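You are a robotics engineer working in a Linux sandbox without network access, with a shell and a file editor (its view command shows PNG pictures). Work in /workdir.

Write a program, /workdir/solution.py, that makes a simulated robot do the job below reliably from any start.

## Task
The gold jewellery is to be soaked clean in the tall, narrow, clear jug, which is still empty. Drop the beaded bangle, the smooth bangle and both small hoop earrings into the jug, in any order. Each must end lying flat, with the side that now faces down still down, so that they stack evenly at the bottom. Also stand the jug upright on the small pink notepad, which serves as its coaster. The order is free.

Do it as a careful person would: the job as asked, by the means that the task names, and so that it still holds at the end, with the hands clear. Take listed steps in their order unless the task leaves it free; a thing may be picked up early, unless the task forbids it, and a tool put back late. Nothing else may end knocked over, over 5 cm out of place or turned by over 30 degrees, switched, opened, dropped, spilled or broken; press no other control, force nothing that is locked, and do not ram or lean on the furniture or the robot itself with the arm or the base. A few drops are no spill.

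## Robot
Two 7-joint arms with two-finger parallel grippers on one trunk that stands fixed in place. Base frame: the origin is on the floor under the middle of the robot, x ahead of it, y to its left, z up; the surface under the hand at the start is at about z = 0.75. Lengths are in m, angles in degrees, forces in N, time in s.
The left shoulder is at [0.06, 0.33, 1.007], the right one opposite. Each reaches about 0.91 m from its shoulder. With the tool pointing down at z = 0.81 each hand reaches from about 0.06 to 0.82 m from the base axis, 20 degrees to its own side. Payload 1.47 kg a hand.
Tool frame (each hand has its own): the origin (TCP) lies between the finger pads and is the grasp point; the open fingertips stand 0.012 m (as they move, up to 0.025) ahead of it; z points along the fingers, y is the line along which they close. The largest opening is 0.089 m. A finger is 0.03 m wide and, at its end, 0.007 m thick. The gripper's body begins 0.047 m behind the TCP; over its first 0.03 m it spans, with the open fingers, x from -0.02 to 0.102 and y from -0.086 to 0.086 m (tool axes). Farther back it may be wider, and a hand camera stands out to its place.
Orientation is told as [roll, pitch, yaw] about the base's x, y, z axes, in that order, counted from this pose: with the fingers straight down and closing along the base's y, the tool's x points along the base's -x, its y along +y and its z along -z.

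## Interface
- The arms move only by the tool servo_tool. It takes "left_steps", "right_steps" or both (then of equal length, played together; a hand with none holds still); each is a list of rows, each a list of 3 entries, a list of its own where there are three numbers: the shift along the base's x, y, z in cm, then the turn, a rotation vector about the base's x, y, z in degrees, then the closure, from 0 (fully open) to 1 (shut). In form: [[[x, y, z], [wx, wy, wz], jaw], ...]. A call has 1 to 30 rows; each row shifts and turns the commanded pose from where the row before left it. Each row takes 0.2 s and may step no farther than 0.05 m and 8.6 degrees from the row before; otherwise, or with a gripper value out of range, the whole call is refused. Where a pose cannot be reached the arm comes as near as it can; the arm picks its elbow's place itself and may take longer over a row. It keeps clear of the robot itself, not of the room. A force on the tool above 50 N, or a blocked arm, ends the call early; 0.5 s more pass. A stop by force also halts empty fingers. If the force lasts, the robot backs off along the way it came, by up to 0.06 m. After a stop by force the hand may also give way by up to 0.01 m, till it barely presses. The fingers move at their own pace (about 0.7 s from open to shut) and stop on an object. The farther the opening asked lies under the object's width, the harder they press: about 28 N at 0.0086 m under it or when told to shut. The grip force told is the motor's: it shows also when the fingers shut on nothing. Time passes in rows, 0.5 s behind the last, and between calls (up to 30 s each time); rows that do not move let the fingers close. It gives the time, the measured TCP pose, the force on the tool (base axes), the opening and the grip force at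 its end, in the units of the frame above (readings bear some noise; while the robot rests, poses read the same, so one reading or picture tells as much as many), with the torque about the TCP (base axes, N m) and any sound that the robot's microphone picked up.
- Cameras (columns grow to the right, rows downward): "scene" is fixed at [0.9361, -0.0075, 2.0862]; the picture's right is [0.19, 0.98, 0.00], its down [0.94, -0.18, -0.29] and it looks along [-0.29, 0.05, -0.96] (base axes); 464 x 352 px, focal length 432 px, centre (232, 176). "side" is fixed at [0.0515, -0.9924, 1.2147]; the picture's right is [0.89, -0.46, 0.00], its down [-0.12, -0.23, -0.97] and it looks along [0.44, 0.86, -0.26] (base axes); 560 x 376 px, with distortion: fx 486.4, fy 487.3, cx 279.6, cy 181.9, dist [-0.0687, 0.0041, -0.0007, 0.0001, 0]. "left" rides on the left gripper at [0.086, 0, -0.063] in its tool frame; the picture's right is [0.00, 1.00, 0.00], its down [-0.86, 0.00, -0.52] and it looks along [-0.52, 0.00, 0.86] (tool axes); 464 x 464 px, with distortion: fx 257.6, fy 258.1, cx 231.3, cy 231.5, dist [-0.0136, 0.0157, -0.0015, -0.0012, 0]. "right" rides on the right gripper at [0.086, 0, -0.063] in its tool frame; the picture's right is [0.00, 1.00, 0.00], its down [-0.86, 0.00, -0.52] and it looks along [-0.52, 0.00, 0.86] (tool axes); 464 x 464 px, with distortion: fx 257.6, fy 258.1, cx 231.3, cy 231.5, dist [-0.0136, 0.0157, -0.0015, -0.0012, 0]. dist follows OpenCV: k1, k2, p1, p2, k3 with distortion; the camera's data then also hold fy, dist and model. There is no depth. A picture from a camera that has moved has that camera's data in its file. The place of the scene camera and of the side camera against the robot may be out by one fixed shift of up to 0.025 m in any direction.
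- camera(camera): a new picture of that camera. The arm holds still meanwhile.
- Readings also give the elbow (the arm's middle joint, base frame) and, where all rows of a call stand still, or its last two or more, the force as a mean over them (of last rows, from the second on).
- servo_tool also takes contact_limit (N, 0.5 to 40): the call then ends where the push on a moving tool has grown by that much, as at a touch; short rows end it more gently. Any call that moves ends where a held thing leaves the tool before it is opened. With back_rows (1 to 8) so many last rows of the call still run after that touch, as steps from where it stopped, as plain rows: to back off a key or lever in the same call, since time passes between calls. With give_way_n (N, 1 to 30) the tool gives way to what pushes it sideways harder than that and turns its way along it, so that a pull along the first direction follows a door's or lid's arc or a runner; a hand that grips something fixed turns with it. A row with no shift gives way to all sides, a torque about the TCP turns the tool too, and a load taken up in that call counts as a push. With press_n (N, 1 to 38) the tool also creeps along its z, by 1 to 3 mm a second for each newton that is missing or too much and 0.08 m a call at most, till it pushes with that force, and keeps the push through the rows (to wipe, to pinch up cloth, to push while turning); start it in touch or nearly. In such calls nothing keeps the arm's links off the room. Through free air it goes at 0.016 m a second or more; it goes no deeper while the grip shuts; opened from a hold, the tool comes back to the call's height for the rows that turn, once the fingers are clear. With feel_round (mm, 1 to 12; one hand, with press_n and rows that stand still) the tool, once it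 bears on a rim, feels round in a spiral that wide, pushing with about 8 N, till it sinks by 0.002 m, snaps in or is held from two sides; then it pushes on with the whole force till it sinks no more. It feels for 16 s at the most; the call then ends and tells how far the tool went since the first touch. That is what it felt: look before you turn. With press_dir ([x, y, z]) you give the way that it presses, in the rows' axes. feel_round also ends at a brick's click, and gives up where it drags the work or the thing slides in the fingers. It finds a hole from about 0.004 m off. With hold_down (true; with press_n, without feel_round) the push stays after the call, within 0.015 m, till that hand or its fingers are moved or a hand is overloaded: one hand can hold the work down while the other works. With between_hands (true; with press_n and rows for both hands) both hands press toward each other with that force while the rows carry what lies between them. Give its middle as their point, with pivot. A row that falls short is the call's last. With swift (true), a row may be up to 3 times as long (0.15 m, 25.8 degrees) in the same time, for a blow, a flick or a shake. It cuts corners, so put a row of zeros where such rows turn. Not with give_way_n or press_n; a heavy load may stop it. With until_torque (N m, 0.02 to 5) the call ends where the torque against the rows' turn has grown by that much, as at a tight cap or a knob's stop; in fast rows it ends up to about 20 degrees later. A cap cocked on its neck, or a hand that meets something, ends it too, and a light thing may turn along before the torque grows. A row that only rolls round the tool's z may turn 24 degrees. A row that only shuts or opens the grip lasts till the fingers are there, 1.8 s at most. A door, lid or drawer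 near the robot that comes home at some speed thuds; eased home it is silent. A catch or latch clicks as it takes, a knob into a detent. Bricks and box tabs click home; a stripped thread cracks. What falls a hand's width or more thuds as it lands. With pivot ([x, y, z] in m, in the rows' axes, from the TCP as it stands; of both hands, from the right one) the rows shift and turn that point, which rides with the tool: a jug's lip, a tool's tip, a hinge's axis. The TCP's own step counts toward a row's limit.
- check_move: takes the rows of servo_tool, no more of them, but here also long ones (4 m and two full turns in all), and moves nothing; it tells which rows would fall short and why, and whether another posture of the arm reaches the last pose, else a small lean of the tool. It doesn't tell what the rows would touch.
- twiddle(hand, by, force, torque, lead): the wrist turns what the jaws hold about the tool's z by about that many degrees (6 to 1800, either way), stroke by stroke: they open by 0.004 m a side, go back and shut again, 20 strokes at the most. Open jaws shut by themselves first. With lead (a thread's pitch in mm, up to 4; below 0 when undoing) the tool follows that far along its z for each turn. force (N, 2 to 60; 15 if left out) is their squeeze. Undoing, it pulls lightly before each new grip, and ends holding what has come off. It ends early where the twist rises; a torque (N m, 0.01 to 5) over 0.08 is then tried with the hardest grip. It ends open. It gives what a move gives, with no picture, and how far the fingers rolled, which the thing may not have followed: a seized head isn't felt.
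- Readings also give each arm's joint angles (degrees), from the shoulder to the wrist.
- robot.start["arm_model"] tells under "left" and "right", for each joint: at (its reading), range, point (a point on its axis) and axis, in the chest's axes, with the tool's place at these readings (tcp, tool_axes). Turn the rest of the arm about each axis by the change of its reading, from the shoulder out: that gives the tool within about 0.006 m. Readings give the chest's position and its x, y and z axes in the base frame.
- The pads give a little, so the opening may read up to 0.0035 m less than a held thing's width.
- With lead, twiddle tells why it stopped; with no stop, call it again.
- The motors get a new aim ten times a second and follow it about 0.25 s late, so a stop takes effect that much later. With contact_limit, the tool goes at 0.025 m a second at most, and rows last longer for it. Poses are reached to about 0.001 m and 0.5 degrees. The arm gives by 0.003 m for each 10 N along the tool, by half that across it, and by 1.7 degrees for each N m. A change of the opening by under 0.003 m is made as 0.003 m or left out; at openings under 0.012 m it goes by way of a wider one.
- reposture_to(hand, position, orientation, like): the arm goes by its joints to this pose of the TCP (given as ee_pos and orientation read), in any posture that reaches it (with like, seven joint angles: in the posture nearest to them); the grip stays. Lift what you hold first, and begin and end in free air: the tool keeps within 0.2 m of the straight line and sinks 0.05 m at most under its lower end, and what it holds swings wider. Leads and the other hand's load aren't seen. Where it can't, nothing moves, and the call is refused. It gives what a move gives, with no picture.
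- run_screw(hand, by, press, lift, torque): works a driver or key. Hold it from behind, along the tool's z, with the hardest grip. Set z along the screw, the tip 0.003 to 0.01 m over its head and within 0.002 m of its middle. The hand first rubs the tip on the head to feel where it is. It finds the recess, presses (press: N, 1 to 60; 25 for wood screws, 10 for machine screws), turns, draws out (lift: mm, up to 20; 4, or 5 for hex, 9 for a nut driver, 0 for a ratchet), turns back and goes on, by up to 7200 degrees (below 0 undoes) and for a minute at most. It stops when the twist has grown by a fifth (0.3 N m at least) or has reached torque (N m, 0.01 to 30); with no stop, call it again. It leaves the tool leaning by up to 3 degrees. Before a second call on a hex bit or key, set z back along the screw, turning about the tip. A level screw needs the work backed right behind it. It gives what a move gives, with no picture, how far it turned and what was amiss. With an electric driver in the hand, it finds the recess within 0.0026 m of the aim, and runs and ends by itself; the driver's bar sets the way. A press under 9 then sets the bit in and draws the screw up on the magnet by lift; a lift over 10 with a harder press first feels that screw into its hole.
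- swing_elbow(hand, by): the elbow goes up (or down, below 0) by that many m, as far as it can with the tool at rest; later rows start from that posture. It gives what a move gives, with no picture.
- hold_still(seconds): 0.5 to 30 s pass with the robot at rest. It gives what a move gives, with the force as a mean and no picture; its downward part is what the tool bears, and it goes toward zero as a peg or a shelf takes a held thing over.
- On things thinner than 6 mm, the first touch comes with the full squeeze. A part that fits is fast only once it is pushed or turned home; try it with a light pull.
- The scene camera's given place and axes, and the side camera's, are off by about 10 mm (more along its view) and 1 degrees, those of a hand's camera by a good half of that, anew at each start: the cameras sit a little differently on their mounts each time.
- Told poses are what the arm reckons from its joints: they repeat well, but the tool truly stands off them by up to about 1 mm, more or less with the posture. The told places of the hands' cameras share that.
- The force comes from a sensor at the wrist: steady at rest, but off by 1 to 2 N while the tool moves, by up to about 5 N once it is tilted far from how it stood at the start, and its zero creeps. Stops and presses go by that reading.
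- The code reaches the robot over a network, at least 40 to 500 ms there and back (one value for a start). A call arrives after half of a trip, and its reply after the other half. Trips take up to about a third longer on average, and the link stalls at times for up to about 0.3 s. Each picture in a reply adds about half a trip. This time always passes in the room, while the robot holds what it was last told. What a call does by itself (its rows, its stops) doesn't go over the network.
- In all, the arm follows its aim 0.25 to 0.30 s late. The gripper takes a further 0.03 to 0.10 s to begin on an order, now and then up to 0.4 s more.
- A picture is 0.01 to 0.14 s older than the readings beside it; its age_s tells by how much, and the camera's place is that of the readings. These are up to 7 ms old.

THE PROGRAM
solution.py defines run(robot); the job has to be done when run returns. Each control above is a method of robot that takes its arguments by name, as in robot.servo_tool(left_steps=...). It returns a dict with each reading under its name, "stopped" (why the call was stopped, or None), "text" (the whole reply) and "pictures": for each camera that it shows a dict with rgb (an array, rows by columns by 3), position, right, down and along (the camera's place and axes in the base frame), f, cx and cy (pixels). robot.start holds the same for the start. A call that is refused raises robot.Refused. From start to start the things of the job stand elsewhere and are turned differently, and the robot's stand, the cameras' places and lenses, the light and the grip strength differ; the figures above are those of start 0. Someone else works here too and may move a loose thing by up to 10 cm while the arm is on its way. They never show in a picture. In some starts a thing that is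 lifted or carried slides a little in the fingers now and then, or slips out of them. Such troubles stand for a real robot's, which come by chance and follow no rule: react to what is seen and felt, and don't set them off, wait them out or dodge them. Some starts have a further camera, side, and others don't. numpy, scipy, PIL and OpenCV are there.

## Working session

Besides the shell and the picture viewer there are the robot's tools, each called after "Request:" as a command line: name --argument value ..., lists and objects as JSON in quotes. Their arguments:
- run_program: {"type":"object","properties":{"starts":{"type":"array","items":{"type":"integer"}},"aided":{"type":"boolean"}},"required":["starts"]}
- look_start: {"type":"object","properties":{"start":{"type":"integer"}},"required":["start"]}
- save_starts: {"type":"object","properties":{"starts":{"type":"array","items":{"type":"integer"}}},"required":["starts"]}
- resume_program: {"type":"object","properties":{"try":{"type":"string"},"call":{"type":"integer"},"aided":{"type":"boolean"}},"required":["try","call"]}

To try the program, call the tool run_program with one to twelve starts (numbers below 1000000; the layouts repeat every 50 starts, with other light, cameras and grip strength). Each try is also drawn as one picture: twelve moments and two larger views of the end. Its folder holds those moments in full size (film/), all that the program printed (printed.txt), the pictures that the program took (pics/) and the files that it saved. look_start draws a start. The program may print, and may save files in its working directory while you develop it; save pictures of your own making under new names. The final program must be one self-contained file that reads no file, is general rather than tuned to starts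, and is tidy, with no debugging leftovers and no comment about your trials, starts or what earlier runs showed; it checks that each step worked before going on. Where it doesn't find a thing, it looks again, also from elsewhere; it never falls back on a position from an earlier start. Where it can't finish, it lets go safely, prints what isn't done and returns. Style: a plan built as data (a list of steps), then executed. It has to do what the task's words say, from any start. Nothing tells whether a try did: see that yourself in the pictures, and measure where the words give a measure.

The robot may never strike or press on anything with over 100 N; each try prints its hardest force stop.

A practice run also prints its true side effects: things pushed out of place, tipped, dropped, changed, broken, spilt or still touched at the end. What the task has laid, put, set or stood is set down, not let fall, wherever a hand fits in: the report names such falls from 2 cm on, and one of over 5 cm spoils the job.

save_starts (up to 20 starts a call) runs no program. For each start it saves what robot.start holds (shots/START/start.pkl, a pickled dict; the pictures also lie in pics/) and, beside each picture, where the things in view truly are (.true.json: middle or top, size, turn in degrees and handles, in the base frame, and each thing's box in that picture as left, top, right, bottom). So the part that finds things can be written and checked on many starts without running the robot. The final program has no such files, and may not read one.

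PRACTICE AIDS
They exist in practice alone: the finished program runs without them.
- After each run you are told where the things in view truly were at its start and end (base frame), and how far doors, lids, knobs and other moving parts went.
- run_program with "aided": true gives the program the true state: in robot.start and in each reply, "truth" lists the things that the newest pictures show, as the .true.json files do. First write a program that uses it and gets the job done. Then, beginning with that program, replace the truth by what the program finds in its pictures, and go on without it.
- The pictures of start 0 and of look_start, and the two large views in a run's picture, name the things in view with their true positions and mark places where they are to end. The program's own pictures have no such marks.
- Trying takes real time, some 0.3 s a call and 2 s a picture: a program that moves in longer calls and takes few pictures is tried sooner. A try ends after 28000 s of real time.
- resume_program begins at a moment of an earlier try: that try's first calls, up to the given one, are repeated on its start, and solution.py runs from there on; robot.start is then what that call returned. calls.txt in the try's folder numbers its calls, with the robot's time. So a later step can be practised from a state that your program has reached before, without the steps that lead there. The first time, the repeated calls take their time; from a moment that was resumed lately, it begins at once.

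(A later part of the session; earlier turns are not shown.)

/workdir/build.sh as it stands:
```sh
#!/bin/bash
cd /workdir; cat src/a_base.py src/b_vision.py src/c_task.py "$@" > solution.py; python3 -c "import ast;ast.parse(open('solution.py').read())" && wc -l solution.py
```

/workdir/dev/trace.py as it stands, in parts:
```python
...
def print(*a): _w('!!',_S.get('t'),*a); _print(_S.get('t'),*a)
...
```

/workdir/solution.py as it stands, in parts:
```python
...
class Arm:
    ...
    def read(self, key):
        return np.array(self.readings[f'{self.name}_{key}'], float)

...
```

Request:
run_program --starts '[184,284,257,226]' --aided true

```text
start 184: the program ran to its end; ended at 416 s after 211 calls; force stops 0; side effects: none; picture: runs/051_start184/film.png
truly, at the start (base frame, m): beaded bangle middle [0.413, 0.246, 0.755], turned -19.0 degrees; jug top [0.388, -0.148, 0.758], turned -7.0 degrees; plain bangle middle [0.254, 0.365, 0.753], turned -146.0 degrees; hoop earring middle [0.609, 0.155, 0.752], turned -165.0 degrees; hoop earring middle [0.377, 0.382, 0.752], turned -137.0 degrees; water jug middle [0.412, -0.151, 0.855], turned -7.0 degrees; spiral notepad middle [0.763, 0.144, 0.754], turned 178.0 degrees; trinket dish middle [0.493, 0.415, 0.759], turned 0.0 degrees; scented candle middle [0.618, 0.297, 0.806], turned -40.0 degrees; scented candle middle [0.662, 0.392, 0.806], turned 0.0 degrees; round tray middle [0.675, 0.338, 0.757], turned 0.0 degrees; scented candle middle [0.715, 0.318, 0.8], turned -75.0 degrees
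truly, at the end (base frame, m): beaded bangle middle [0.765, 0.144, 0.777], turned -18.0 degrees; jug top [0.764, 0.142, 0.767], turned -122.0 degrees; plain bangle middle [0.766, 0.145, 0.785], turned -129.0 degrees; hoop earring middle [0.734, 0.13, 0.769], turned -148.0 degrees; hoop earring middle [0.789, 0.155, 0.769], turned 22.0 degrees; water jug middle [0.752, 0.122, 0.864], turned -122.0 degrees; spiral notepad middle [0.763, 0.144, 0.754], turned 178.0 degrees; green pen middle [0.363, -0.514, 0.763], turned -1.0 degrees; notebook cover middle [0.34, -0.423, 0.757], turned to 0.0 degrees (shut 178.0, open 0.0); open notebook middle [0.34, -0.575, 0.755], turned 0.0 degrees; jewellery box lid middle [0.569, -0.6, 0.804], turned to -0.0 degrees (shut 0.0, open 105.0); ribbon marker middle [0.205, -0.496, 0.733]
truly, parts that move: notebook cover turns from 178 (shut) to 0 (open) degrees: 0 at the start, 0 to 0 on the way, 0 at the end; jewellery box lid turns from 0 (shut) to 105 (open) degrees: -0 at the start, -0 to -0 on the way, -0 at the end
46.1 bring the jug within reach: the rim was missed
416.0 Done.
['stands True t 410.6 floor 0.759 jug-pad 2,-2 tilt 0 h(-31,-12,11)t0 h(24,13,11)t0 p(1,3,27)t0 b(0,2,19)t0']

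start 284: the program ran to its end; ended at 461 s after 259 calls; force stops 0; side effects: none; picture: runs/051_start284/film.png
truly, at the start (base frame, m): beaded bangle middle [0.413, 0.246, 0.755], turned -19.0 degrees; plain bangle middle [0.254, 0.365, 0.753], turned -146.0 degrees; hoop earring middle [0.609, 0.155, 0.752], turned -165.0 degrees; hoop earring middle [0.377, 0.382, 0.752], turned -137.0 degrees; water jug middle [0.412, -0.151, 0.855], turned -7.0 degrees; spiral notepad middle [0.763, 0.144, 0.754], turned 178.0 degrees; trinket dish middle [0.493, 0.415, 0.759], turned 0.0 degrees; scented candle middle [0.662, 0.392, 0.806], turned 0.0 degrees; scented candle middle [0.618, 0.297, 0.806], turned -40.0 degrees; round tray middle [0.675, 0.338, 0.757], turned 0.0 degrees; scented candle middle [0.715, 0.318, 0.8], turned -75.0 degrees; orchid vase middle [0.797, 0.298, 0.997], turned 0.0 degrees
truly, at the end (base frame, m): beaded bangle middle [0.765, 0.146, 0.777], turned -136.0 degrees; jug top [0.765, 0.145, 0.767], turned -146.0 degrees; plain bangle middle [0.765, 0.145, 0.785], turned 100.0 degrees; hoop earring middle [0.772, 0.175, 0.769], turned 77.0 degrees; hoop earring middle [0.761, 0.122, 0.769], turned -90.0 degrees; water jug middle [0.745, 0.132, 0.864], turned -146.0 degrees; spiral notepad middle [0.763, 0.144, 0.754], turned 178.0 degrees; green pen middle [0.363, -0.514, 0.763], turned -1.0 degrees; notebook cover middle [0.34, -0.423, 0.757], turned to 0.0 degrees (shut 178.0, open 0.0); open notebook middle [0.34, -0.575, 0.755], turned 0.0 degrees; jewellery box lid middle [0.569, -0.6, 0.804], turned to -0.0 degrees (shut 0.0, open 105.0); ribbon marker middle [0.205, -0.496, 0.733]
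truly, parts that move: notebook cover turns from 178 (shut) to 0 (open) degrees: 0 at the start, 0 to 0 on the way, 0 at the end; jewellery box lid turns from 0 (shut) to 105 (open) degrees: -0 at the start, -0 to -0 on the way, -0 at the end
49.5 bring the jug within reach: the jug slipped in the fingers
269.0 drop the smooth bangle into the jug: the left arm fell short: stopped in row 2 (left hand): the held thing left the tool; the commanded pose is now the measured one
375.9 stand the jug on the notepad: the jug slipped in the fingers
461.4 Done.
['stands True t 457.5 floor 0.759 jug-pad 2,1 tilt 0 h(7,30,11)t0 h(-4,-23,11)t0 p(0,-0,27)t0 b(0,1,19)t0']

start 257: the program ran to its end; ended at 562 s after 276 calls; force stops 0; side effects: none; picture: runs/051_start257/film.png
truly, at the start (base frame, m): beaded bangle middle [0.425, 0.234, 0.755], turned -132.0 degrees; jug top [0.262, -0.006, 0.758], turned 80.0 degrees; plain bangle middle [0.266, 0.338, 0.753], turned 27.0 degrees; hoop earring middle [0.466, 0.121, 0.752], turned -74.0 degrees; hoop earring middle [0.393, 0.133, 0.752], turned -167.0 degrees; water jug middle [0.266, 0.018, 0.855], turned 80.0 degrees; spiral notepad middle [0.78, -0.041, 0.754], turned -154.0 degrees; trinket dish middle [0.493, 0.415, 0.759], turned 0.0 degrees; scented candle middle [0.662, 0.392, 0.806], turned 0.0 degrees; scented candle middle [0.618, 0.297, 0.806], turned -40.0 degrees; round tray middle [0.675, 0.338, 0.757], turned 0.0 degrees; scented candle middle [0.715, 0.318, 0.8], turned -75.0 degrees; orchid vase middle [0.797, 0.298, 0.997], turned 0.0 degrees
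truly, at the end (base frame, m): beaded bangle middle [0.782, -0.041, 0.777], turned -125.0 degrees; jug top [0.781, -0.041, 0.767], turned -133.0 degrees; plain bangle middle [0.782, -0.041, 0.785], turned 38.0 degrees; hoop earring middle [0.774, -0.065, 0.769], turned -109.0 degrees; hoop earring middle [0.789, -0.013, 0.769], turned 82.0 degrees; water jug middle [0.765, -0.058, 0.864], turned -133.0 degrees; spiral notepad middle [0.78, -0.041, 0.754], turned -154.0 degrees; green pen middle [0.363, -0.514, 0.763], turned -1.0 degrees; notebook cover middle [0.34, -0.423, 0.757], turned to 0.0 degrees (shut 178.0, open 0.0); open notebook middle [0.34, -0.575, 0.755], turned 0.0 degrees; jewellery box lid middle [0.569, -0.6, 0.804], turned to -0.0 degrees (shut 0.0, open 105.0); ribbon marker middle [0.205, -0.496, 0.733]
truly, parts that move: notebook cover turns from 178 (shut) to 0 (open) degrees: 0 at the start, 0 to 0 on the way, 0 at the end; jewellery box lid turns from 0 (shut) to 105 (open) degrees: -0 at the start, -0 to -0 on the way, -0 at the end
61.1 bring the jug within reach: the jug slipped in the fingers
119.7 bring the jug within reach: the jug slipped in the fingers
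176.1 bring the jug within reach: the rim was missed
561.6 Done.
['stands True t 557.2 floor 0.759 jug-pad 1,1 tilt 0 h(-7,-25,11)t0 h(8,27,11)t0 p(1,-1,27)t0 b(1,-1,19)t0']

start 226: the program ran to its end; ended at 278 s after 176 calls; force stops 0; side effects: none; picture: runs/051_start226/film.png
truly, at the start (base frame, m): beaded bangle middle [0.472, 0.325, 0.755], turned 0.0 degrees; plain bangle middle [0.325, 0.351, 0.753], turned 27.0 degrees; hoop earring middle [0.466, 0.14, 0.752], turned -131.0 degrees; hoop earring middle [0.424, 0.211, 0.752], turned 108.0 degrees; water jug middle [0.382, -0.13, 0.855], turned -3.0 degrees; spiral notepad middle [0.756, 0.112, 0.754], turned -164.0 degrees; trinket dish middle [0.493, 0.415, 0.759], turned 0.0 degrees; scented candle middle [0.618, 0.297, 0.806], turned -40.0 degrees; scented candle middle [0.662, 0.392, 0.806], turned 0.0 degrees; round tray middle [0.675, 0.338, 0.757], turned 0.0 degrees; scented candle middle [0.715, 0.318, 0.8], turned -75.0 degrees
truly, at the end (base frame, m): beaded bangle middle [0.761, 0.11, 0.777], turned 10.0 degrees; jug top [0.761, 0.112, 0.767], turned -123.0 degrees; plain bangle middle [0.762, 0.112, 0.785], turned 39.0 degrees; hoop earring middle [0.735, 0.089, 0.769], turned -135.0 degrees; hoop earring middle [0.783, 0.129, 0.769], turned 32.0 degrees; water jug middle [0.748, 0.092, 0.864], turned -123.0 degrees; spiral notepad middle [0.756, 0.112, 0.754], turned -164.0 degrees; green pen middle [0.363, -0.514, 0.763], turned -1.0 degrees; notebook cover middle [0.34, -0.423, 0.757], turned to 0.0 degrees (shut 178.0, open 0.0); open notebook middle [0.34, -0.575, 0.755], turned 0.0 degrees; jewellery box lid middle [0.569, -0.6, 0.804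], turned to -0.0 degrees (shut 0.0, open 105.0); ribbon marker middle [0.205, -0.496, 0.733]
truly, parts that move: notebook cover turns from 178 (shut) to 0 (open) degrees: 0 at the start, 0 to 0 on the way, 0 at the end; jewellery box lid turns from 0 (shut) to 105 (open) degrees: -0 at the start, -0 to -0 on the way, -0 at the end
277.6 Done.
['stands True t 273.2 floor 0.759 jug-pad 5,0 tilt 0 h(-26,-23,11)t0 h(22,17,11)t0 p(1,-0,27)t0 b(-0,-2,19)t0']
```

```bash
cd /workdir; for d in runs/051_*; do echo "== $d"; sed -n '/^dropped True.* b(/,$p' $d/trace.txt | grep "^pick\|grip\|!!\|^dropped\|survey" | head -12 | cut -c1-150; done; ./build.sh; md5sum solution.py
```

```text
== runs/051_start184
dropped True t 244.0 h(-32,-12,2)t0 h(25,8,2)t0 b(1,-1,10)t0 seen -0,-0 beads 0.027
survey t 294.0 views 3 ['b2(-0,-3)', 's1(-1,-1)'] jug [ 0.551 -0.059] -128 pad [0.763 0.14 ]
pick smooth bangle [0.343 0.374] left side -60 lean 0 cost 0.023 t 299.6
  grip 66.2/28.0 66.2/3.1 z 0.7693 Fz 1.9
dropped True t 339.6 h(-32,-12,2)t0 h(25,8,2)t0 p(2,0,18)t0 b(1,-1,10)t0 seen  beads 0.009
!! 416.0 Done.
== runs/051_start226
dropped True t 174.5 h(-29,-18,2)t0 h(23,15,2)t0 b(-1,-0,10)t0 seen 0,-1 beads 0.029
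pick smooth bangle [0.325 0.352] left side -30 lean 0 cost 0.002 t 174.5
  grip 66.9/26.9 66.4/1.4 66.4/1.8 z 0.7698 Fz 0.4
dropped True t 209.2 h(-29,-18,2)t0 h(23,15,2)t0 p(1,1,18)t0 b(-1,-0,10)t0 seen  beads 0.007
!! 277.6 Done.
== runs/051_start257
dropped True t 378.3 h(-7,-24,2)t0 h(7,27,2)t0 b(1,-1,10)t0 seen 1,-0 beads 0.034
survey t 427.4 views 3 ['b3(2,-1)', 'h0(445,390)', 's2(1,1)', 'h1(1,-4)'] jug [ 0.554 -0.094] -132 pad [ 0.783 -0.042]
pick smooth bangle [0.347 0.333] left side -10 lean 0 cost 0.001 t 433.9
  grip 67.6/27.9 76.4/0.0 67.3/27.7 67.6/27.7 76.4/0.0 63.5/27.7 63.1/2.3 z 0.77 Fz 0.3
dropped True t 489.5 h(-7,-24,2)t0 h(7,27,2)t0 p(1,-1,18)t0 b(1,-1,10)t0 seen  beads 0.007
!! 561.6 Done.
== runs/051_start284
dropped True t 184.9 h(-29,-7,2)t0 h(24,6,2)t0 b(1,0,10)t0 seen 1,-0 beads 0.032
survey t 233.1 views 3 ['b2(-1,-6)', 's1(0,-1)'] jug [ 0.425 -0.111] -30 pad [0.765 0.14 ]
pick smooth bangle [0.346 0.369] left side -50 lean 0 cost 0.018 t 238.2
  grip 67.7/27.8 76.9/0.0 66.7/27.5 66.7/3.5 z 0.7695 Fz 2.1
!! 269.0 drop the smooth bangle into the jug: the left arm fell short: stopped in row 2 (left hand): the held thing left the tool; the commanded pose 
dropped False t 273.4 h(-29,-7,2)t0 h(24,6,2)t0 b(1,0,10)t0 seen  beads 0.032
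survey t 288.2 views 3 ['b1(-0,-4)', 'h0(-1,-2)', 's1(0,-2)'] jug [ 0.425 -0.111] -30 pad [0.765 0.14 ]
pick smooth bangle [0.346 0.368] left side -50 lean 0 cost 0.018 t 292.9
  grip 68.0/27.9 66.0/27.4 66.0/2.6 z 0.7695 Fz 2.2
dropped True t 331.1 h(-29,-7,2)t0 h(24,6,2)t0 p(1,0,18)t0 b(1,0,10)t0 seen  beads 0.007
!! 375.9 stand the jug on the notepad: the jug slipped in the fingers
survey t 398.2 views 3 [] jug [0.578 0.002] -77 pad [0.763 0.138]
1407 solution.py
72df5c965ee02c811a1191a669f538cb  solution.py
```

```bash
cd /workdir && for d in runs/051_start184 runs/048_start184 runs/051_start257; do echo "== $d"; grep -B4 -A2 "rim was missed" $d/trace.txt | cut -c1-150; done; awk '$1>38 && $1<47' runs/051_start184/full.txt | cut -c1-140;  awk '$1>168 && $1<177' runs/051_start257/full.txt | cut -c1-140
```

```text
== runs/051_start184
  jug right [ 0.387 -0.15 ] err -1,-2 0 q0.84 gold 0
  watch 34.8 true 1,2 find ('3,4', np.float64(0.91)) rim 3,4
  unloaded -0.3
  down False 0.9428
!! 46.1 bring the jug within reach: the rim was missed
survey t 64.0 views 3 ['b3(-2,-1)', 's3(-2,-1)', 'h3(-1,-1)', 'h1(-4,-2)'] jug [ 0.412 -0.207] -7 pad [0.763 0.142]
  jug right [ 0.412 -0.206] err -1,-2 0 q0.89 gold 0
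== runs/048_start184
  jug right [ 0.387 -0.15 ] err -1,-2 0 q0.86 gold 0
  watch 40.4 true 1,2 find ('3,4', np.float64(0.91)) rim 3,4
  unloaded -0.2
  down False 0.943
!! 51.9 bring the jug within reach: the rim was missed
survey t 72.6 views 3 ['b3(-2,-1)', 's3(-3,-1)', 'h3(-1,-1)', 'h1(-4,-2)'] jug [ 0.487 -0.151] -5 pad [0.763 0.142]
  jug right [ 0.487 -0.151] err -0,-2 -1 q0.99 gold 0
== runs/051_start257
  jug right [ 0.293 -0.021] err 1,2 0 q0.99 gold 0
  watch 164.9 true -1,-2 find ('-0,-6', np.float64(0.97)) rim -0,-5
  unloaded -0.3
  down False 0.9435
!! 176.1 bring the jug within reach: the rim was missed
survey t 194.9 views 3 ['b3(2,1)', 's3(2,1)', 'h3(1,0)', 'h3(1,1)', 'h0(539,203)'] jug [ 0.38  -0.003] 99 pad [ 0.783 -0.04 ]
  jug right [ 0.379 -0.002] err 2,1 0 q1.00 gold 0
39.3 r call p [ 0.3932 -0.1028  0.9483] o [ 0.   0.1 -7.3] ask 45.0 w 45.4 ff 0.1 F [0.1 0.1 0.3] T [-0.02  0.03  0.  ] near [0.609, 0.155, 
40.6 r call p [ 0.3932 -0.1028  0.9487] o [ 0.   0.1 -7.3] ask 45.0 w 45.4 ff 0.0 F [0.1 0.1 0.3] T [-0.03  0.03  0.  ] near [0.609, 0.155, 
42.1 r call p [ 0.3932 -0.1028  0.9487] o [ 0.   0.1 -7.3] ask 0.0 w 0.0 ff 22.4 F [0.2 0.2 0.2] T [-0.03  0.03  0.  ] near [0.609, 0.155, 0
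43.4 r call p [ 0.3931 -0.1028  0.9428] o [ 0.   0.2 -7.3] ask 0.0 w 0.0 ff 22.1 F [0.1 0.1 0.1] T [0.   0.01 0.  ] near [0.609, 0.155, 0.75
44.8 r call p [ 0.3929 -0.1029  0.9425] o [ 0.   0.1 -7.3] ask 40.0 w 40.0 ff 0.0 F [0.2 0.2 0.1] T [-0.02  0.02 -0.01] near [0.609, 0.155, 
46.1 r call p [ 0.3933 -0.1032  1.0222] o [ 0.1  0.  -7.3] ask 40.0 w 40.0 ff 0.1 F [-0.1  0.1  0. ] T [-0.01 -0.01  0.  ] near [0.609, 0.15
169.5 r call p [ 0.2451 -0.0284  0.9495] o [ 0.   0.1 98.4] ask 45.0 w 44.8 ff 0.0 F [0.2 0.1 0.4] T [-0.01  0.03  0.  ] near [0.393, 0.133,
170.7 r call p [ 0.2451 -0.0284  0.9497] o [-0.1  0.  98.4] ask 45.0 w 44.8 ff 0.0 F [0.1 0.  0.3] T [0.   0.01 0.  ] near [0.393, 0.133, 0.
172.1 r call p [ 0.2451 -0.0284  0.9497] o [-0.1  0.  98.4] ask 0.0 w 0.0 ff 22.6 F [0.  0.1 0.3] T [-0.02  0.01  0.  ] near [0.393, 0.133, 
173.5 r call p [ 0.2455 -0.028   0.9435] o [-0.1  0.  98.4] ask 0.0 w 0.0 ff 22.9 F [0.1 0.1 0.3] T [-0.01  0.02  0.  ] near [0.393, 0.133, 
174.9 r call p [ 0.2454 -0.028   0.9435] o [-0.1  0.1 98.4] ask 40.0 w 39.9 ff 0.0 F [0.  0.1 0.3] T [-0.01  0.01  0.  ] near [0.393, 0.133,
176.1 r call p [ 0.2452 -0.0285  1.0222] o [-0.2  0.  98.4] ask 40.0 w 39.9 ff 0.1 F [0.1 0.2 0.3] T [-0.02  0.02  0.  ] near [0.393, 0.133,
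```

```bash
cd /workdir && ./build.sh && cp solution.py dev/final_v2.py && md5sum solution.py && grep -c "trace\|truth" solution.py
```

```text
1407 solution.py
72df5c965ee02c811a1191a669f538cb  solution.py
0
```

Request:
run_program --starts '[40,41,42,43,44,45,46,47,48,49]' --aided false

```text
start 40: the program ran to its end; ended at 247 s after 160 calls; force stops 0; side effects: none; picture: runs/052_start40/film.png
truly, at the start (base frame, m): beaded bangle middle [0.582, 0.285, 0.755], turned -110.0 degrees; jug top [0.379, -0.04, 0.758], turned -104.0 degrees; plain bangle middle [0.445, 0.38, 0.753], turned 87.0 degrees; hoop earring middle [0.586, 0.112, 0.752], turned 26.0 degrees; hoop earring middle [0.409, 0.179, 0.752], turned 26.0 degrees; water jug middle [0.373, -0.063, 0.855], turned -104.0 degrees; spiral notepad middle [0.554, -0.051, 0.754], turned -148.0 degrees; trinket dish middle [0.593, 0.415, 0.759], turned 0.0 degrees; scented candle middle [0.718, 0.297, 0.806], turned -40.0 degrees; scented candle middle [0.762, 0.392, 0.806], turned 0.0 degrees; round tray middle [0.775, 0.338, 0.757], turned 0.0 degrees; scented candle middle [0.815, 0.318, 0.8], turned -75.0 degrees
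truly, at the end (base frame, m): beaded bangle middle [0.552, -0.048, 0.777], turned -124.0 degrees; jug top [0.552, -0.049, 0.767], turned -125.0 degrees; plain bangle middle [0.553, -0.048, 0.785], turned 70.0 degrees; hoop earring middle [0.587, -0.049, 0.769], turned 2.0 degrees; hoop earring middle [0.519, -0.049, 0.769], turned 180.0 degrees; water jug middle [0.538, -0.069, 0.864], turned -125.0 degrees; spiral notepad middle [0.554, -0.051, 0.754], turned -148.0 degrees; green pen middle [0.463, -0.514, 0.763], turned -1.0 degrees; notebook cover middle [0.44, -0.423, 0.757], turned to 0.0 degrees (shut 178.0, open 0.0); open notebook middle [0.44, -0.575, 0.755], turned 0.0 degrees; ribbon marker middle [0.305, -0.496, 0.733]
truly, parts that move: notebook cover turns from 178 (shut) to 0 (open) degrees: 0 at the start, 0 to 0 on the way, 0 at the end
Done.

start 41: the program ran to its end; ended at 273 s after 173 calls; force stops 0; side effects: none; picture: runs/052_start41/film.png
truly, at the start (base frame, m): beaded bangle middle [0.511, 0.284, 0.755], turned 76.0 degrees; jug top [0.611, -0.095, 0.758], turned -155.0 degrees; plain bangle middle [0.339, 0.312, 0.753], turned 18.0 degrees; hoop earring middle [0.566, 0.159, 0.752], turned 145.0 degrees; hoop earring middle [0.419, 0.347, 0.752], turned 90.0 degrees; water jug middle [0.589, -0.105, 0.855], turned -155.0 degrees; spiral notepad middle [0.822, -0.097, 0.754], turned -49.0 degrees; trinket dish middle [0.593, 0.415, 0.759], turned 0.0 degrees; scented candle middle [0.718, 0.297, 0.806], turned -40.0 degrees
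truly, at the end (base frame, m): beaded bangle middle [0.826, -0.092, 0.777], turned 77.0 degrees; jug top [0.827, -0.092, 0.767], turned -138.0 degrees; plain bangle middle [0.825, -0.092, 0.785], turned 7.0 degrees; hoop earring middle [0.808, -0.073, 0.769], turned 142.0 degrees; hoop earring middle [0.844, -0.12, 0.769], turned -72.0 degrees; water jug middle [0.809, -0.108, 0.864], turned -138.0 degrees; spiral notepad middle [0.822, -0.097, 0.754], turned -49.0 degrees; green pen middle [0.463, -0.514, 0.763], turned -1.0 degrees; notebook cover middle [0.44, -0.423, 0.757], turned to 0.0 degrees (shut 178.0, open 0.0); open notebook middle [0.44, -0.575, 0.755], turned 0.0 degrees; ribbon marker middle [0.305, -0.496, 0.733]
truly, parts that move: notebook cover turns from 178 (shut) to 0 (open) degrees: 0 at the start, 0 to 0 on the way, 0 at the end
Done.

start 42: the program ran to its end; ended at 264 s after 171 calls; force stops 0; side effects: none; picture: runs/052_start42/film.png
truly, at the start (base frame, m): beaded bangle middle [0.672, 0.325, 0.755], turned 0.0 degrees; jug top [0.561, 0.007, 0.758], turned -135.0 degrees; plain bangle middle [0.494, 0.316, 0.753], turned 108.0 degrees; hoop earring middle [0.707, 0.196, 0.752], turned -172.0 degrees; hoop earring middle [0.478, 0.151, 0.752], turned -124.0 degrees; water jug middle [0.544, -0.01, 0.855], turned -135.0 degrees; spiral notepad middle [0.857, 0.083, 0.754], turned 123.0 degrees; trinket dish middle [0.693, 0.415, 0.759], turned 0.0 degrees; notebook cover middle [0.54, -0.423, 0.757], turned to 0.0 degrees (shut 178.0, open 0.0)
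truly, at the end (base frame, m): beaded bangle middle [0.854, 0.086, 0.777], turned 17.0 degrees; jug top [0.855, 0.086, 0.767], turned -128.0 degrees; plain bangle middle [0.854, 0.086, 0.785], turned 124.0 degrees; hoop earring middle [0.832, 0.078, 0.769], turned -159.0 degrees; hoop earring middle [0.88, 0.094, 0.769], turned 20.0 degrees; water jug middle [0.84, 0.066, 0.864], turned -128.0 degrees; spiral notepad middle [0.857, 0.083, 0.754], turned 122.0 degrees; ribbon marker middle [0.405, -0.496, 0.733]; green pen middle [0.563, -0.514, 0.763], turned -1.0 degrees; notebook cover middle [0.54, -0.423, 0.757], turned to 0.0 degrees (shut 178.0, open 0.0); open notebook middle [0.54, -0.575, 0.755], turned 0.0 degrees
truly, parts that move: notebook cover turns from 178 (shut) to 0 (open) degrees: 0 at the start, 0 to 0 on the way, 0 at the end
Done.

start 43: the program ran to its end; ended at 392 s after 230 calls; force stops 0; side effects: none; picture: runs/052_start43/film.png
truly, at the start (base frame, m): beaded bangle middle [0.603, 0.13, 0.755], turned -130.0 degrees; jug top [0.404, -0.097, 0.758], turned 153.0 degrees; plain bangle middle [0.291, 0.359, 0.753], turned 143.0 degrees; hoop earring middle [0.433, 0.246, 0.752], turned 96.0 degrees; hoop earring middle [0.278, 0.266, 0.752], turned 13.0 degrees; water jug middle [0.383, -0.086, 0.855], turned 153.0 degrees; spiral notepad middle [0.785, -0.088, 0.754], turned -62.0 degrees; scented candle middle [0.618, 0.297, 0.806], turned -40.0 degrees; trinket dish middle [0.493, 0.415, 0.759], turned 0.0 degrees; scented candle middle [0.662, 0.392, 0.806], turned 0.0 degrees; scented candle middle [0.715, 0.318, 0.8], turned -75.0 degrees
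truly, at the end (base frame, m): beaded bangle middle [0.79, -0.083, 0.777], turned -87.0 degrees; jug top [0.789, -0.083, 0.767], turned -160.0 degrees; plain bangle middle [0.79, -0.082, 0.785], turned -166.0 degrees; hoop earring middle [0.77, -0.069, 0.769], turned 140.0 degrees; hoop earring middle [0.809, -0.099, 0.769], turned -57.0 degrees; water jug middle [0.766, -0.091, 0.864], turned -160.0 degrees; spiral notepad middle [0.785, -0.088, 0.754], turned -62.0 degrees; green pen middle [0.363, -0.514, 0.763], turned -1.0 degrees; notebook cover middle [0.34, -0.423, 0.757], turned to 0.0 degrees (shut 178.0, open 0.0); open notebook middle [0.34, -0.575, 0.755], turned 0.0 degrees; jewellery box lid middle [0.569, -0.6, 0.804], turned to -0.0 degrees (shut 0.0, open 105.0); ribbon marker middle [0.205, -0.496, 0.733]
truly, parts that move: notebook cover turns from 178 (shut) to 0 (open) degrees: 0 at the start, 0 to 0 on the way, 0 at the end; jewellery box lid turns from 0 (shut) to 105 (open) degrees: -0 at the start, -0 to -0 on the way, -0 at the end
drop the second hoop earring into the jug: the hoop earring slipped, and may have turned over if it fell
Done.

start 44: the program ran to its end; ended at 217 s after 145 calls; force stops 0; side effects: none; picture: runs/052_start44/film.png
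truly, at the start (base frame, m): beaded bangle middle [0.603, 0.183, 0.755], turned -135.0 degrees; jug top [0.54, 0.007, 0.758], turned -41.0 degrees; plain bangle middle [0.571, 0.302, 0.753], turned -18.0 degrees; hoop earring middle [0.702, 0.222, 0.752], turned 62.0 degrees; hoop earring middle [0.439, 0.236, 0.752], turned 123.0 degrees; water jug middle [0.558, -0.009, 0.855], turned -41.0 degrees; spiral notepad middle [0.752, 0.039, 0.754], turned 76.0 degrees
truly, at the end (base frame, m): beaded bangle middle [0.756, 0.038, 0.777], turned 145.0 degrees; jug top [0.755, 0.039, 0.767], turned -126.0 degrees; plain bangle middle [0.755, 0.038, 0.785], turned -98.0 degrees; hoop earring middle [0.778, 0.026, 0.769], turned -28.0 degrees; hoop earring middle [0.722, 0.047, 0.769], turned 166.0 degrees; water jug middle [0.74, 0.019, 0.864], turned -126.0 degrees; spiral notepad middle [0.752, 0.039, 0.754], turned 76.0 degrees; ribbon marker middle [0.405, -0.546, 0.733]; notebook cover middle [0.54, -0.473, 0.757], turned to 0.0 degrees (shut 178.0, open 0.0); green pen middle [0.563, -0.564, 0.763], turned -1.0 degrees
truly, parts that move: notebook cover turns from 178 (shut) to 0 (open) degrees: 0 at the start, 0 to 0 on the way, 0 at the end
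Done.

start 45: the program ran to its end; ended at 447 s after 251 calls; force stops 0; side effects: none; picture: runs/052_start45/film.png
truly, at the start (base frame, m): beaded bangle middle [0.572, 0.275, 0.755], turned 0.0 degrees; jug top [0.372, -0.157, 0.758], turned 34.0 degrees; plain bangle middle [0.334, 0.303, 0.753], turned 92.0 degrees; hoop earring middle [0.488, 0.169, 0.752], turned 148.0 degrees; hoop earring middle [0.43, 0.005, 0.752], turned -166.0 degrees; water jug middle [0.392, -0.143, 0.855], turned 34.0 degrees; spiral notepad middle [0.64, -0.148, 0.754], turned 161.0 degrees; trinket dish middle [0.593, 0.365, 0.759], turned 0.0 degrees; notebook cover middle [0.44, -0.473, 0.757], turned to 0.0 degrees (shut 178.0, open 0.0); scented candle middle [0.718, 0.247, 0.806], turned -40.0 degrees
truly, at the end (base frame, m): beaded bangle middle [0.655, -0.141, 0.777], turned -32.0 degrees; jug top [0.643, -0.149, 0.767], turned -138.0 degrees; plain bangle middle [0.659, -0.138, 0.785], turned 58.0 degrees; hoop earring middle [0.675, -0.159, 0.769], turned -37.0 degrees; hoop earring middle [0.631, -0.119, 0.769], turned 145.0 degrees; water jug middle [0.626, -0.166, 0.864], turned -138.0 degrees; spiral notepad middle [0.639, -0.149, 0.754], turned 160.0 degrees; notebook cover middle [0.44, -0.473, 0.757], turned to 0.0 degrees (shut 178.0, open 0.0); green pen middle [0.463, -0.564, 0.763], turned -1.0 degrees; ribbon marker middle [0.305, -0.546, 0.733]; open notebook middle [0.44, -0.625, 0.755], turned 0.0 degrees
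truly, parts that move: notebook cover turns from 178 (shut) to 0 (open) degrees: 0 at the start, 0 to 0 on the way, 0 at the end
stand the jug on the notepad: the jug slipped in the fingers
stand the jug on the notepad: the jug slipped in the fingers
Done.

start 46: the program ran to its end; ended at 265 s after 172 calls; force stops 0; side effects: none; picture: runs/052_start46/film.png
truly, at the start (base frame, m): beaded bangle middle [0.672, 0.275, 0.755], turned 0.0 degrees; jug top [0.526, -0.057, 0.758], turned 82.0 degrees; plain bangle middle [0.458, 0.308, 0.753], turned -161.0 degrees; hoop earring middle [0.66, 0.144, 0.752], turned 89.0 degrees; hoop earring middle [0.555, 0.138, 0.752], turned -92.0 degrees; water jug middle [0.529, -0.033, 0.855], turned 82.0 degrees; spiral notepad middle [0.743, -0.103, 0.754], turned 84.0 degrees; trinket dish middle [0.693, 0.365, 0.759], turned 0.0 degrees; scented candle middle [0.818, 0.247, 0.806], turned -40.0 degrees; notebook cover middle [0.54, -0.473, 0.757], turned to 0.0 degrees (shut 178.0, open 0.0)
truly, at the end (base frame, m): beaded bangle middle [0.745, -0.104, 0.777], turned -7.0 degrees; jug top [0.747, -0.104, 0.767], turned -137.0 degrees; plain bangle middle [0.745, -0.104, 0.785], turned -155.0 degrees; hoop earring middle [0.756, -0.079, 0.769], turned 66.0 degrees; hoop earring middle [0.735, -0.131, 0.769], turned -117.0 degrees; water jug middle [0.729, -0.12, 0.864], turned -137.0 degrees; spiral notepad middle [0.743, -0.103, 0.754], turned 84.0 degrees; ribbon marker middle [0.405, -0.546, 0.733]; notebook cover middle [0.54, -0.473, 0.757], turned to 0.0 degrees (shut 178.0, open 0.0); green pen middle [0.563, -0.564, 0.763], turned -1.0 degrees
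truly, parts that move: notebook cover turns from 178 (shut) to 0 (open) degrees: 0 at the start, 0 to 0 on the way, 0 at the end
Done.

start 47: the program ran to its end; ended at 336 s after 192 calls; force stops 0; side effects: none; picture: runs/052_start47/film.png
truly, at the start (base frame, m): beaded bangle middle [0.646, 0.241, 0.755], turned -98.0 degrees; jug top [0.525, -0.059, 0.758], turned -134.0 degrees; plain bangle middle [0.514, 0.195, 0.753], turned -147.0 degrees; hoop earring middle [0.513, 0.31, 0.752], turned 110.0 degrees; hoop earring middle [0.432, 0.335, 0.752], turned -62.0 degrees; water jug middle [0.508, -0.076, 0.855], turned -134.0 degrees; spiral notepad middle [0.753, -0.051, 0.754], turned -148.0 degrees; box bag middle [0.418, 1.065, 1.135], turned 0.0 degrees; leather slide middle [0.421, 1.095, 0.931], turned 0.0 degrees; dome handbag middle [0.508, 1.08, 1.177], turned 0.0 degrees; leather slide middle [0.509, 1.089, 0.931], turned 0.0 degrees; suede slingback middle [0.606, 1.095, 0.947], turned 0.0 degrees; potted cheese plant middle [0.284, 0.589, 0.865], turned 0.0 degrees; soft leather tote bag middle [0.612, 1.092, 1.169]
truly, at the end (base frame, m): beaded bangle middle [0.755, -0.053, 0.777], turned -107.0 degrees; jug top [0.755, -0.05, 0.767], turned -133.0 degrees; plain bangle middle [0.756, -0.052, 0.785], turned -145.0 degrees; hoop earring middle [0.747, -0.025, 0.769], turned 105.0 degrees; hoop earring middle [0.762, -0.078, 0.769], turned -78.0 degrees; water jug middle [0.739, -0.068, 0.864], turned -133.0 degrees; spiral notepad middle [0.753, -0.051, 0.754], turned -148.0 degrees; ribbon marker middle [0.405, -0.546, 0.733]; notebook cover middle [0.54, -0.473, 0.757], turned to 0.0 degrees (shut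 178.0, open 0.0); green pen middle [0.563, -0.564, 0.763], turned -1.0 degrees
truly, parts that move: notebook cover turns from 178 (shut) to 0 (open) degrees: 0 at the start, 0 to 0 on the way, 0 at the end
drop the smooth bangle into the jug: the left arm fell short: stopped in row 1 (left hand): the held thing left the tool; the commanded pose is now the measured one
Done.

start 48: the program ran to its end; ended at 294 s after 175 calls; force stops 0; side effects: none; picture: runs/052_start48/film.png
truly, at the start (base frame, m): beaded bangle middle [0.672, 0.275, 0.755], turned 0.0 degrees; plain bangle middle [0.497, 0.293, 0.753], turned 72.0 degrees; hoop earring middle [0.727, 0.25, 0.752], turned 0.0 degrees; hoop earring middle [0.499, 0.144, 0.752], turned -23.0 degrees; water jug middle [0.641, 0.09, 0.855], turned 81.0 degrees; spiral notepad middle [0.898, -0.176, 0.754], turned -41.0 degrees; trinket dish middle [0.693, 0.365, 0.759], turned 0.0 degrees
truly, at the end (base frame, m): beaded bangle middle [0.9, -0.172, 0.777], turned -21.0 degrees; jug top [0.899, -0.173, 0.767], turned -145.0 degrees; plain bangle middle [0.9, -0.173, 0.785], turned 58.0 degrees; hoop earring middle [0.927, -0.175, 0.769], turned -2.0 degrees; hoop earring middle [0.868, -0.166, 0.769], turned 173.0 degrees; water jug middle [0.879, -0.187, 0.864], turned -145.0 degrees; spiral notepad middle [0.898, -0.176, 0.754], turned -41.0 degrees; ribbon marker middle [0.405, -0.546, 0.733]; notebook cover middle [0.54, -0.473, 0.757], turned to 0.0 degrees (shut 178.0, open 0.0); green pen middle [0.563, -0.564, 0.763], turned -1.0 degrees
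truly, parts that move: notebook cover turns from 178 (shut) to 0 (open) degrees: 0 at the start, 0 to 0 on the way, 0 at the end; jewellery box lid turns from 0 (shut) to 105 (open) degrees: -0 at the start, -0 to -0 on the way, -0 at the end
Done.

start 49: the program ran to its end; ended at 242 s after 157 calls; force stops 0; side effects: none; picture: runs/052_start49/film.png
truly, at the start (base frame, m): beaded bangle middle [0.583, 0.201, 0.755], turned 178.0 degrees; jug top [0.604, -0.021, 0.758], turned -62.0 degrees; plain bangle middle [0.411, 0.318, 0.753], turned 100.0 degrees; hoop earring middle [0.699, 0.101, 0.752], turned -53.0 degrees; hoop earring middle [0.482, 0.151, 0.752], turned -21.0 degrees; water jug middle [0.615, -0.042, 0.855], turned -62.0 degrees; spiral notepad middle [0.917, -0.143, 0.754], turned 72.0 degrees; trinket dish middle [0.643, 0.365, 0.759], turned 0.0 degrees; scented candle middle [0.768, 0.247, 0.806], turned -40.0 degrees; notebook cover middle [0.49, -0.473, 0.757], turned to 0.0 degrees (shut 178.0, open 0.0)
truly, at the end (base frame, m): beaded bangle middle [0.919, -0.142, 0.777], turned 105.0 degrees; jug top [0.918, -0.141, 0.767], turned -143.0 degrees; plain bangle middle [0.919, -0.143, 0.785], turned 26.0 degrees; hoop earring middle [0.893, -0.147, 0.769], turned -170.0 degrees; hoop earring middle [0.951, -0.133, 0.769], turned 15.0 degrees; water jug middle [0.899, -0.156, 0.864], turned -143.0 degrees; spiral notepad middle [0.917, -0.143, 0.754], turned 72.0 degrees; notebook cover middle [0.49, -0.473, 0.757], turned to 0.0 degrees (shut 178.0, open 0.0); ribbon marker middle [0.355, -0.546, 0.733]; green pen middle [0.513, -0.564, 0.763], turned -1.0 degrees; open notebook middle [0.49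, -0.625, 0.755], turned 0.0 degrees
truly, parts that move: notebook cover turns from 178 (shut) to 0 (open) degrees: 0 at the start, 0 to 0 on the way, 0 at the end
Done.
```

```bash
cd /workdir && python3 - <<'E'
import glob,cv2,numpy as np
T=[]
for s in range(40,50):
    f=sorted(glob.glob(f'runs/052_start{s}/pics/*_right.png'))[-1]
    im=cv2.imread(f)[82:382,82:382]; im=cv2.resize(im,(256,256),interpolation=cv2.INTER_AREA)
    cv2.putText(im,str(s),(4,18),0,.6,(0,0,255),2); T.append(im)
    print(s,open(f'runs/052_start{s}/calls.txt').read().strip().splitlines()[-1])
cv2.imwrite('m.png',np.vstack([np.hstack(T[:5]),np.hstack(T[5:])]))
E
cat > dev/probe.py <<'E'
def run(robot):
    t = robot.camera(camera='scene')['truth']
    t = t['things'] if isinstance(t, dict) else t
    for u in t:
        if u['name'] in ('hoop earring', 'plain bangle', 'beaded bangle', 'water jug', 'spiral notepad'):
            print(u['name'], u['centre'], 'yaw', u.get('yaw'), 'tilt', u.get('tilt'))
E
cmp solution.py dev/final_v2.py && cp dev/probe.py solution.py
```

```text
40 160 247.0 s reposture_to
41 173 273.4 s reposture_to
42 171 263.6 s reposture_to
43 230 392.4 s reposture_to
44 145 217.4 s reposture_to
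45 251 446.5 s reposture_to
46 172 264.9 s reposture_to
47 192 335.5 s reposture_to
48 175 293.9 s reposture_to
49 157 242.3 s reposture_to
```

View /workdir/m.png

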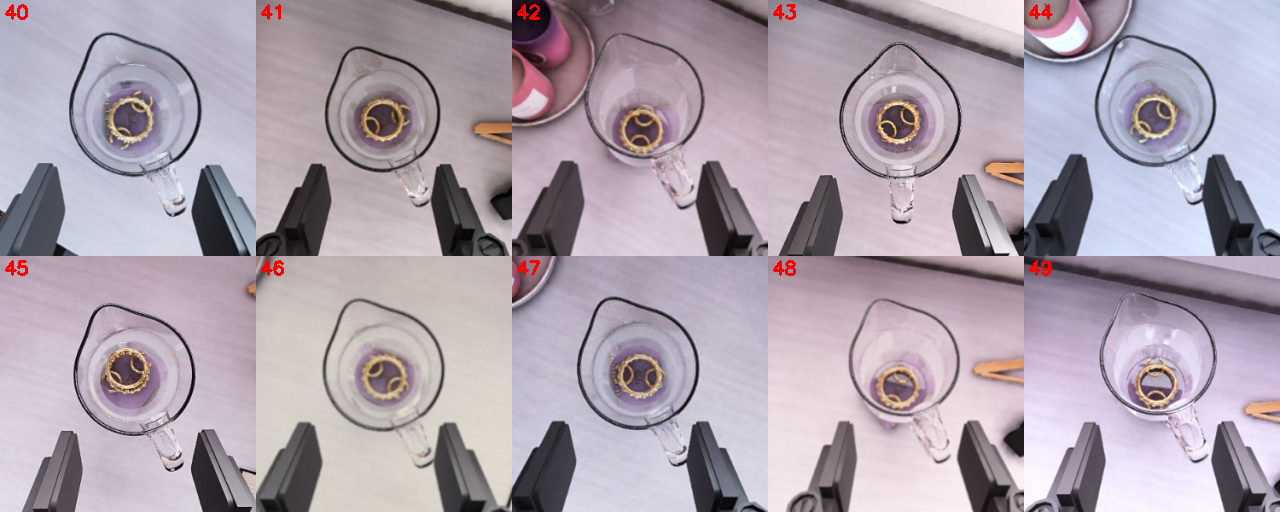

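Request:
resume_program --try "052_start43" --call 230 --aided true

```text
start 43: the program ran to its end; ended at 393 s after 1 calls; force stops 0; side effects: none; picture: runs/053_start43/film.png
truly, at the start (base frame, m): beaded bangle middle [0.603, 0.13, 0.755], turned -130.0 degrees; jug top [0.404, -0.097, 0.758], turned 153.0 degrees; plain bangle middle [0.291, 0.359, 0.753], turned 143.0 degrees; hoop earring middle [0.433, 0.246, 0.752], turned 96.0 degrees; hoop earring middle [0.278, 0.266, 0.752], turned 13.0 degrees; water jug middle [0.383, -0.086, 0.855], turned 153.0 degrees; spiral notepad middle [0.785, -0.088, 0.754], turned -62.0 degrees; scented candle middle [0.618, 0.297, 0.806], turned -40.0 degrees; trinket dish middle [0.493, 0.415, 0.759], turned 0.0 degrees; scented candle middle [0.662, 0.392, 0.806], turned 0.0 degrees; scented candle middle [0.715, 0.318, 0.8], turned -75.0 degrees
truly, at the end (base frame, m): beaded bangle middle [0.79, -0.083, 0.777], turned -87.0 degrees; jug top [0.789, -0.083, 0.767], turned -160.0 degrees; plain bangle middle [0.79, -0.082, 0.785], turned -166.0 degrees; hoop earring middle [0.77, -0.069, 0.769], turned 140.0 degrees; hoop earring middle [0.809, -0.099, 0.769], turned -57.0 degrees; water jug middle [0.766, -0.091, 0.864], turned -160.0 degrees; spiral notepad middle [0.785, -0.088, 0.754], turned -62.0 degrees; green pen middle [0.363, -0.514, 0.763], turned -1.0 degrees; notebook cover middle [0.34, -0.423, 0.757], turned to 0.0 degrees (shut 178.0, open 0.0); open notebook middle [0.34, -0.575, 0.755], turned 0.0 degrees; jewellery box lid middle [0.569, -0.6, 0.804], turned to -0.0 degrees (shut 0.0, open 105.0); ribbon marker middle [0.205, -0.496, 0.733]
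truly, parts that move: notebook cover turns from 178 (shut) to 0 (open) degrees: 0 at the start, 0 to 0 on the way, 0 at the end; jewellery box lid turns from 0 (shut) to 105 (open) degrees: -0 at the start, -0 to -0 on the way, -0 at the end
beaded bangle [0.79, -0.083, 0.777] yaw -87.0 tilt 0
plain bangle [0.79, -0.082, 0.785] yaw -166.0 tilt 0
hoop earring [0.77, -0.069, 0.769] yaw 140.0 tilt 0
hoop earring [0.809, -0.099, 0.769] yaw -57.0 tilt 0
water jug [0.766, -0.091, 0.864] yaw -160.0 tilt 0
spiral notepad [0.785, -0.088, 0.754] yaw -62.0 tilt 0
```

Request:
resume_program --try "052_start45" --call 251 --aided true

```text
start 45: the program ran to its end; ended at 447 s after 1 calls; force stops 0; side effects: none; picture: runs/054_start45/film.png
truly, at the start (base frame, m): beaded bangle middle [0.572, 0.275, 0.755], turned 0.0 degrees; jug top [0.372, -0.157, 0.758], turned 34.0 degrees; plain bangle middle [0.334, 0.303, 0.753], turned 92.0 degrees; hoop earring middle [0.488, 0.169, 0.752], turned 148.0 degrees; hoop earring middle [0.43, 0.005, 0.752], turned -166.0 degrees; water jug middle [0.392, -0.143, 0.855], turned 34.0 degrees; spiral notepad middle [0.64, -0.148, 0.754], turned 161.0 degrees; trinket dish middle [0.593, 0.365, 0.759], turned 0.0 degrees; notebook cover middle [0.44, -0.473, 0.757], turned to 0.0 degrees (shut 178.0, open 0.0); scented candle middle [0.718, 0.247, 0.806], turned -40.0 degrees
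truly, at the end (base frame, m): beaded bangle middle [0.655, -0.141, 0.777], turned -32.0 degrees; jug top [0.643, -0.149, 0.767], turned -138.0 degrees; plain bangle middle [0.659, -0.138, 0.785], turned 58.0 degrees; hoop earring middle [0.675, -0.159, 0.769], turned -37.0 degrees; hoop earring middle [0.631, -0.119, 0.769], turned 145.0 degrees; water jug middle [0.626, -0.166, 0.864], turned -138.0 degrees; spiral notepad middle [0.639, -0.149, 0.754], turned 160.0 degrees; notebook cover middle [0.44, -0.473, 0.757], turned to 0.0 degrees (shut 178.0, open 0.0); green pen middle [0.463, -0.564, 0.763], turned -1.0 degrees; ribbon marker middle [0.305, -0.546, 0.733]; open notebook middle [0.44, -0.625, 0.755], turned 0.0 degrees
truly, parts that move: notebook cover turns from 178 (shut) to 0 (open) degrees: 0 at the start, 0 to 0 on the way, 0 at the end
beaded bangle [0.655, -0.141, 0.777] yaw -32.0 tilt 0
plain bangle [0.659, -0.138, 0.785] yaw 58.0 tilt 1
hoop earring [0.675, -0.159, 0.769] yaw -37.0 tilt 0
hoop earring [0.631, -0.119, 0.769] yaw 145.0 tilt 0
water jug [0.626, -0.166, 0.864] yaw -138.0 tilt 0
spiral notepad [0.639, -0.149, 0.754] yaw 160.0 tilt 0
```

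Request:
resume_program --try "052_start47" --call 192 --aided true

```text
start 47: the program ran to its end; ended at 336 s after 1 calls; force stops 0; side effects: none; picture: runs/055_start47/film.png
truly, at the start (base frame, m): beaded bangle middle [0.646, 0.241, 0.755], turned -98.0 degrees; jug top [0.525, -0.059, 0.758], turned -134.0 degrees; plain bangle middle [0.514, 0.195, 0.753], turned -147.0 degrees; hoop earring middle [0.513, 0.31, 0.752], turned 110.0 degrees; hoop earring middle [0.432, 0.335, 0.752], turned -62.0 degrees; water jug middle [0.508, -0.076, 0.855], turned -134.0 degrees; spiral notepad middle [0.753, -0.051, 0.754], turned -148.0 degrees; box bag middle [0.418, 1.065, 1.135], turned 0.0 degrees; leather slide middle [0.421, 1.095, 0.931], turned 0.0 degrees; dome handbag middle [0.508, 1.08, 1.177], turned 0.0 degrees; leather slide middle [0.509, 1.089, 0.931], turned 0.0 degrees; suede slingback middle [0.606, 1.095, 0.947], turned 0.0 degrees; potted cheese plant middle [0.284, 0.589, 0.865], turned 0.0 degrees; soft leather tote bag middle [0.612, 1.092, 1.169]
truly, at the end (base frame, m): beaded bangle middle [0.755, -0.053, 0.777], turned -107.0 degrees; jug top [0.755, -0.05, 0.767], turned -133.0 degrees; plain bangle middle [0.756, -0.052, 0.785], turned -145.0 degrees; hoop earring middle [0.747, -0.025, 0.769], turned 105.0 degrees; hoop earring middle [0.762, -0.078, 0.769], turned -78.0 degrees; water jug middle [0.739, -0.068, 0.864], turned -133.0 degrees; spiral notepad middle [0.753, -0.051, 0.754], turned -148.0 degrees; ribbon marker middle [0.405, -0.546, 0.733]; notebook cover middle [0.54, -0.473, 0.757], turned to 0.0 degrees (shut 178.0, open 0.0); green pen middle [0.563, -0.564, 0.763],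 turned -1.0 degrees
truly, parts that move: notebook cover turns from 178 (shut) to 0 (open) degrees: 0 at the start, 0 to 0 on the way, 0 at the end
beaded bangle [0.755, -0.053, 0.777] yaw -107.0 tilt 0
plain bangle [0.756, -0.052, 0.785] yaw -145.0 tilt 0
hoop earring [0.747, -0.025, 0.769] yaw 105.0 tilt 0
hoop earring [0.762, -0.078, 0.769] yaw -78.0 tilt 0
water jug [0.739, -0.068, 0.864] yaw -133.0 tilt 0
spiral notepad [0.753, -0.051, 0.754] yaw -148.0 tilt 0
```

Request:
resume_program --try "052_start40" --call 160 --aided true

```text
start 40: the program ran to its end; ended at 247 s after 1 calls; force stops 0; side effects: none; picture: runs/056_start40/film.png
truly, at the start (base frame, m): beaded bangle middle [0.582, 0.285, 0.755], turned -110.0 degrees; jug top [0.379, -0.04, 0.758], turned -104.0 degrees; plain bangle middle [0.445, 0.38, 0.753], turned 87.0 degrees; hoop earring middle [0.586, 0.112, 0.752], turned 26.0 degrees; hoop earring middle [0.409, 0.179, 0.752], turned 26.0 degrees; water jug middle [0.373, -0.063, 0.855], turned -104.0 degrees; spiral notepad middle [0.554, -0.051, 0.754], turned -148.0 degrees; trinket dish middle [0.593, 0.415, 0.759], turned 0.0 degrees; scented candle middle [0.718, 0.297, 0.806], turned -40.0 degrees; scented candle middle [0.762, 0.392, 0.806], turned 0.0 degrees; round tray middle [0.775, 0.338, 0.757], turned 0.0 degrees; scented candle middle [0.815, 0.318, 0.8], turned -75.0 degrees
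truly, at the end (base frame, m): beaded bangle middle [0.552, -0.048, 0.777], turned -124.0 degrees; jug top [0.552, -0.049, 0.767], turned -125.0 degrees; plain bangle middle [0.553, -0.048, 0.785], turned 70.0 degrees; hoop earring middle [0.587, -0.049, 0.769], turned 2.0 degrees; hoop earring middle [0.519, -0.049, 0.769], turned 180.0 degrees; water jug middle [0.538, -0.069, 0.864], turned -125.0 degrees; spiral notepad middle [0.554, -0.051, 0.754], turned -148.0 degrees; green pen middle [0.463, -0.514, 0.763], turned -1.0 degrees; notebook cover middle [0.44, -0.423, 0.757], turned to 0.0 degrees (shut 178.0, open 0.0); open notebook middle [0.44, -0.575, 0.755], turned 0.0 degrees; ribbon marker middle [0.305, -0.496, 0.733]
truly, parts that move: notebook cover turns from 178 (shut) to 0 (open) degrees: 0 at the start, 0 to 0 on the way, 0 at the end
beaded bangle [0.552, -0.048, 0.777] yaw -124.0 tilt 0
plain bangle [0.553, -0.048, 0.785] yaw 70.0 tilt 0
hoop earring [0.587, -0.049, 0.769] yaw 2.0 tilt 0
hoop earring [0.519, -0.049, 0.769] yaw 180.0 tilt 0
water jug [0.538, -0.069, 0.864] yaw -125.0 tilt 0
spiral notepad [0.554, -0.051, 0.754] yaw -148.0 tilt 0
```

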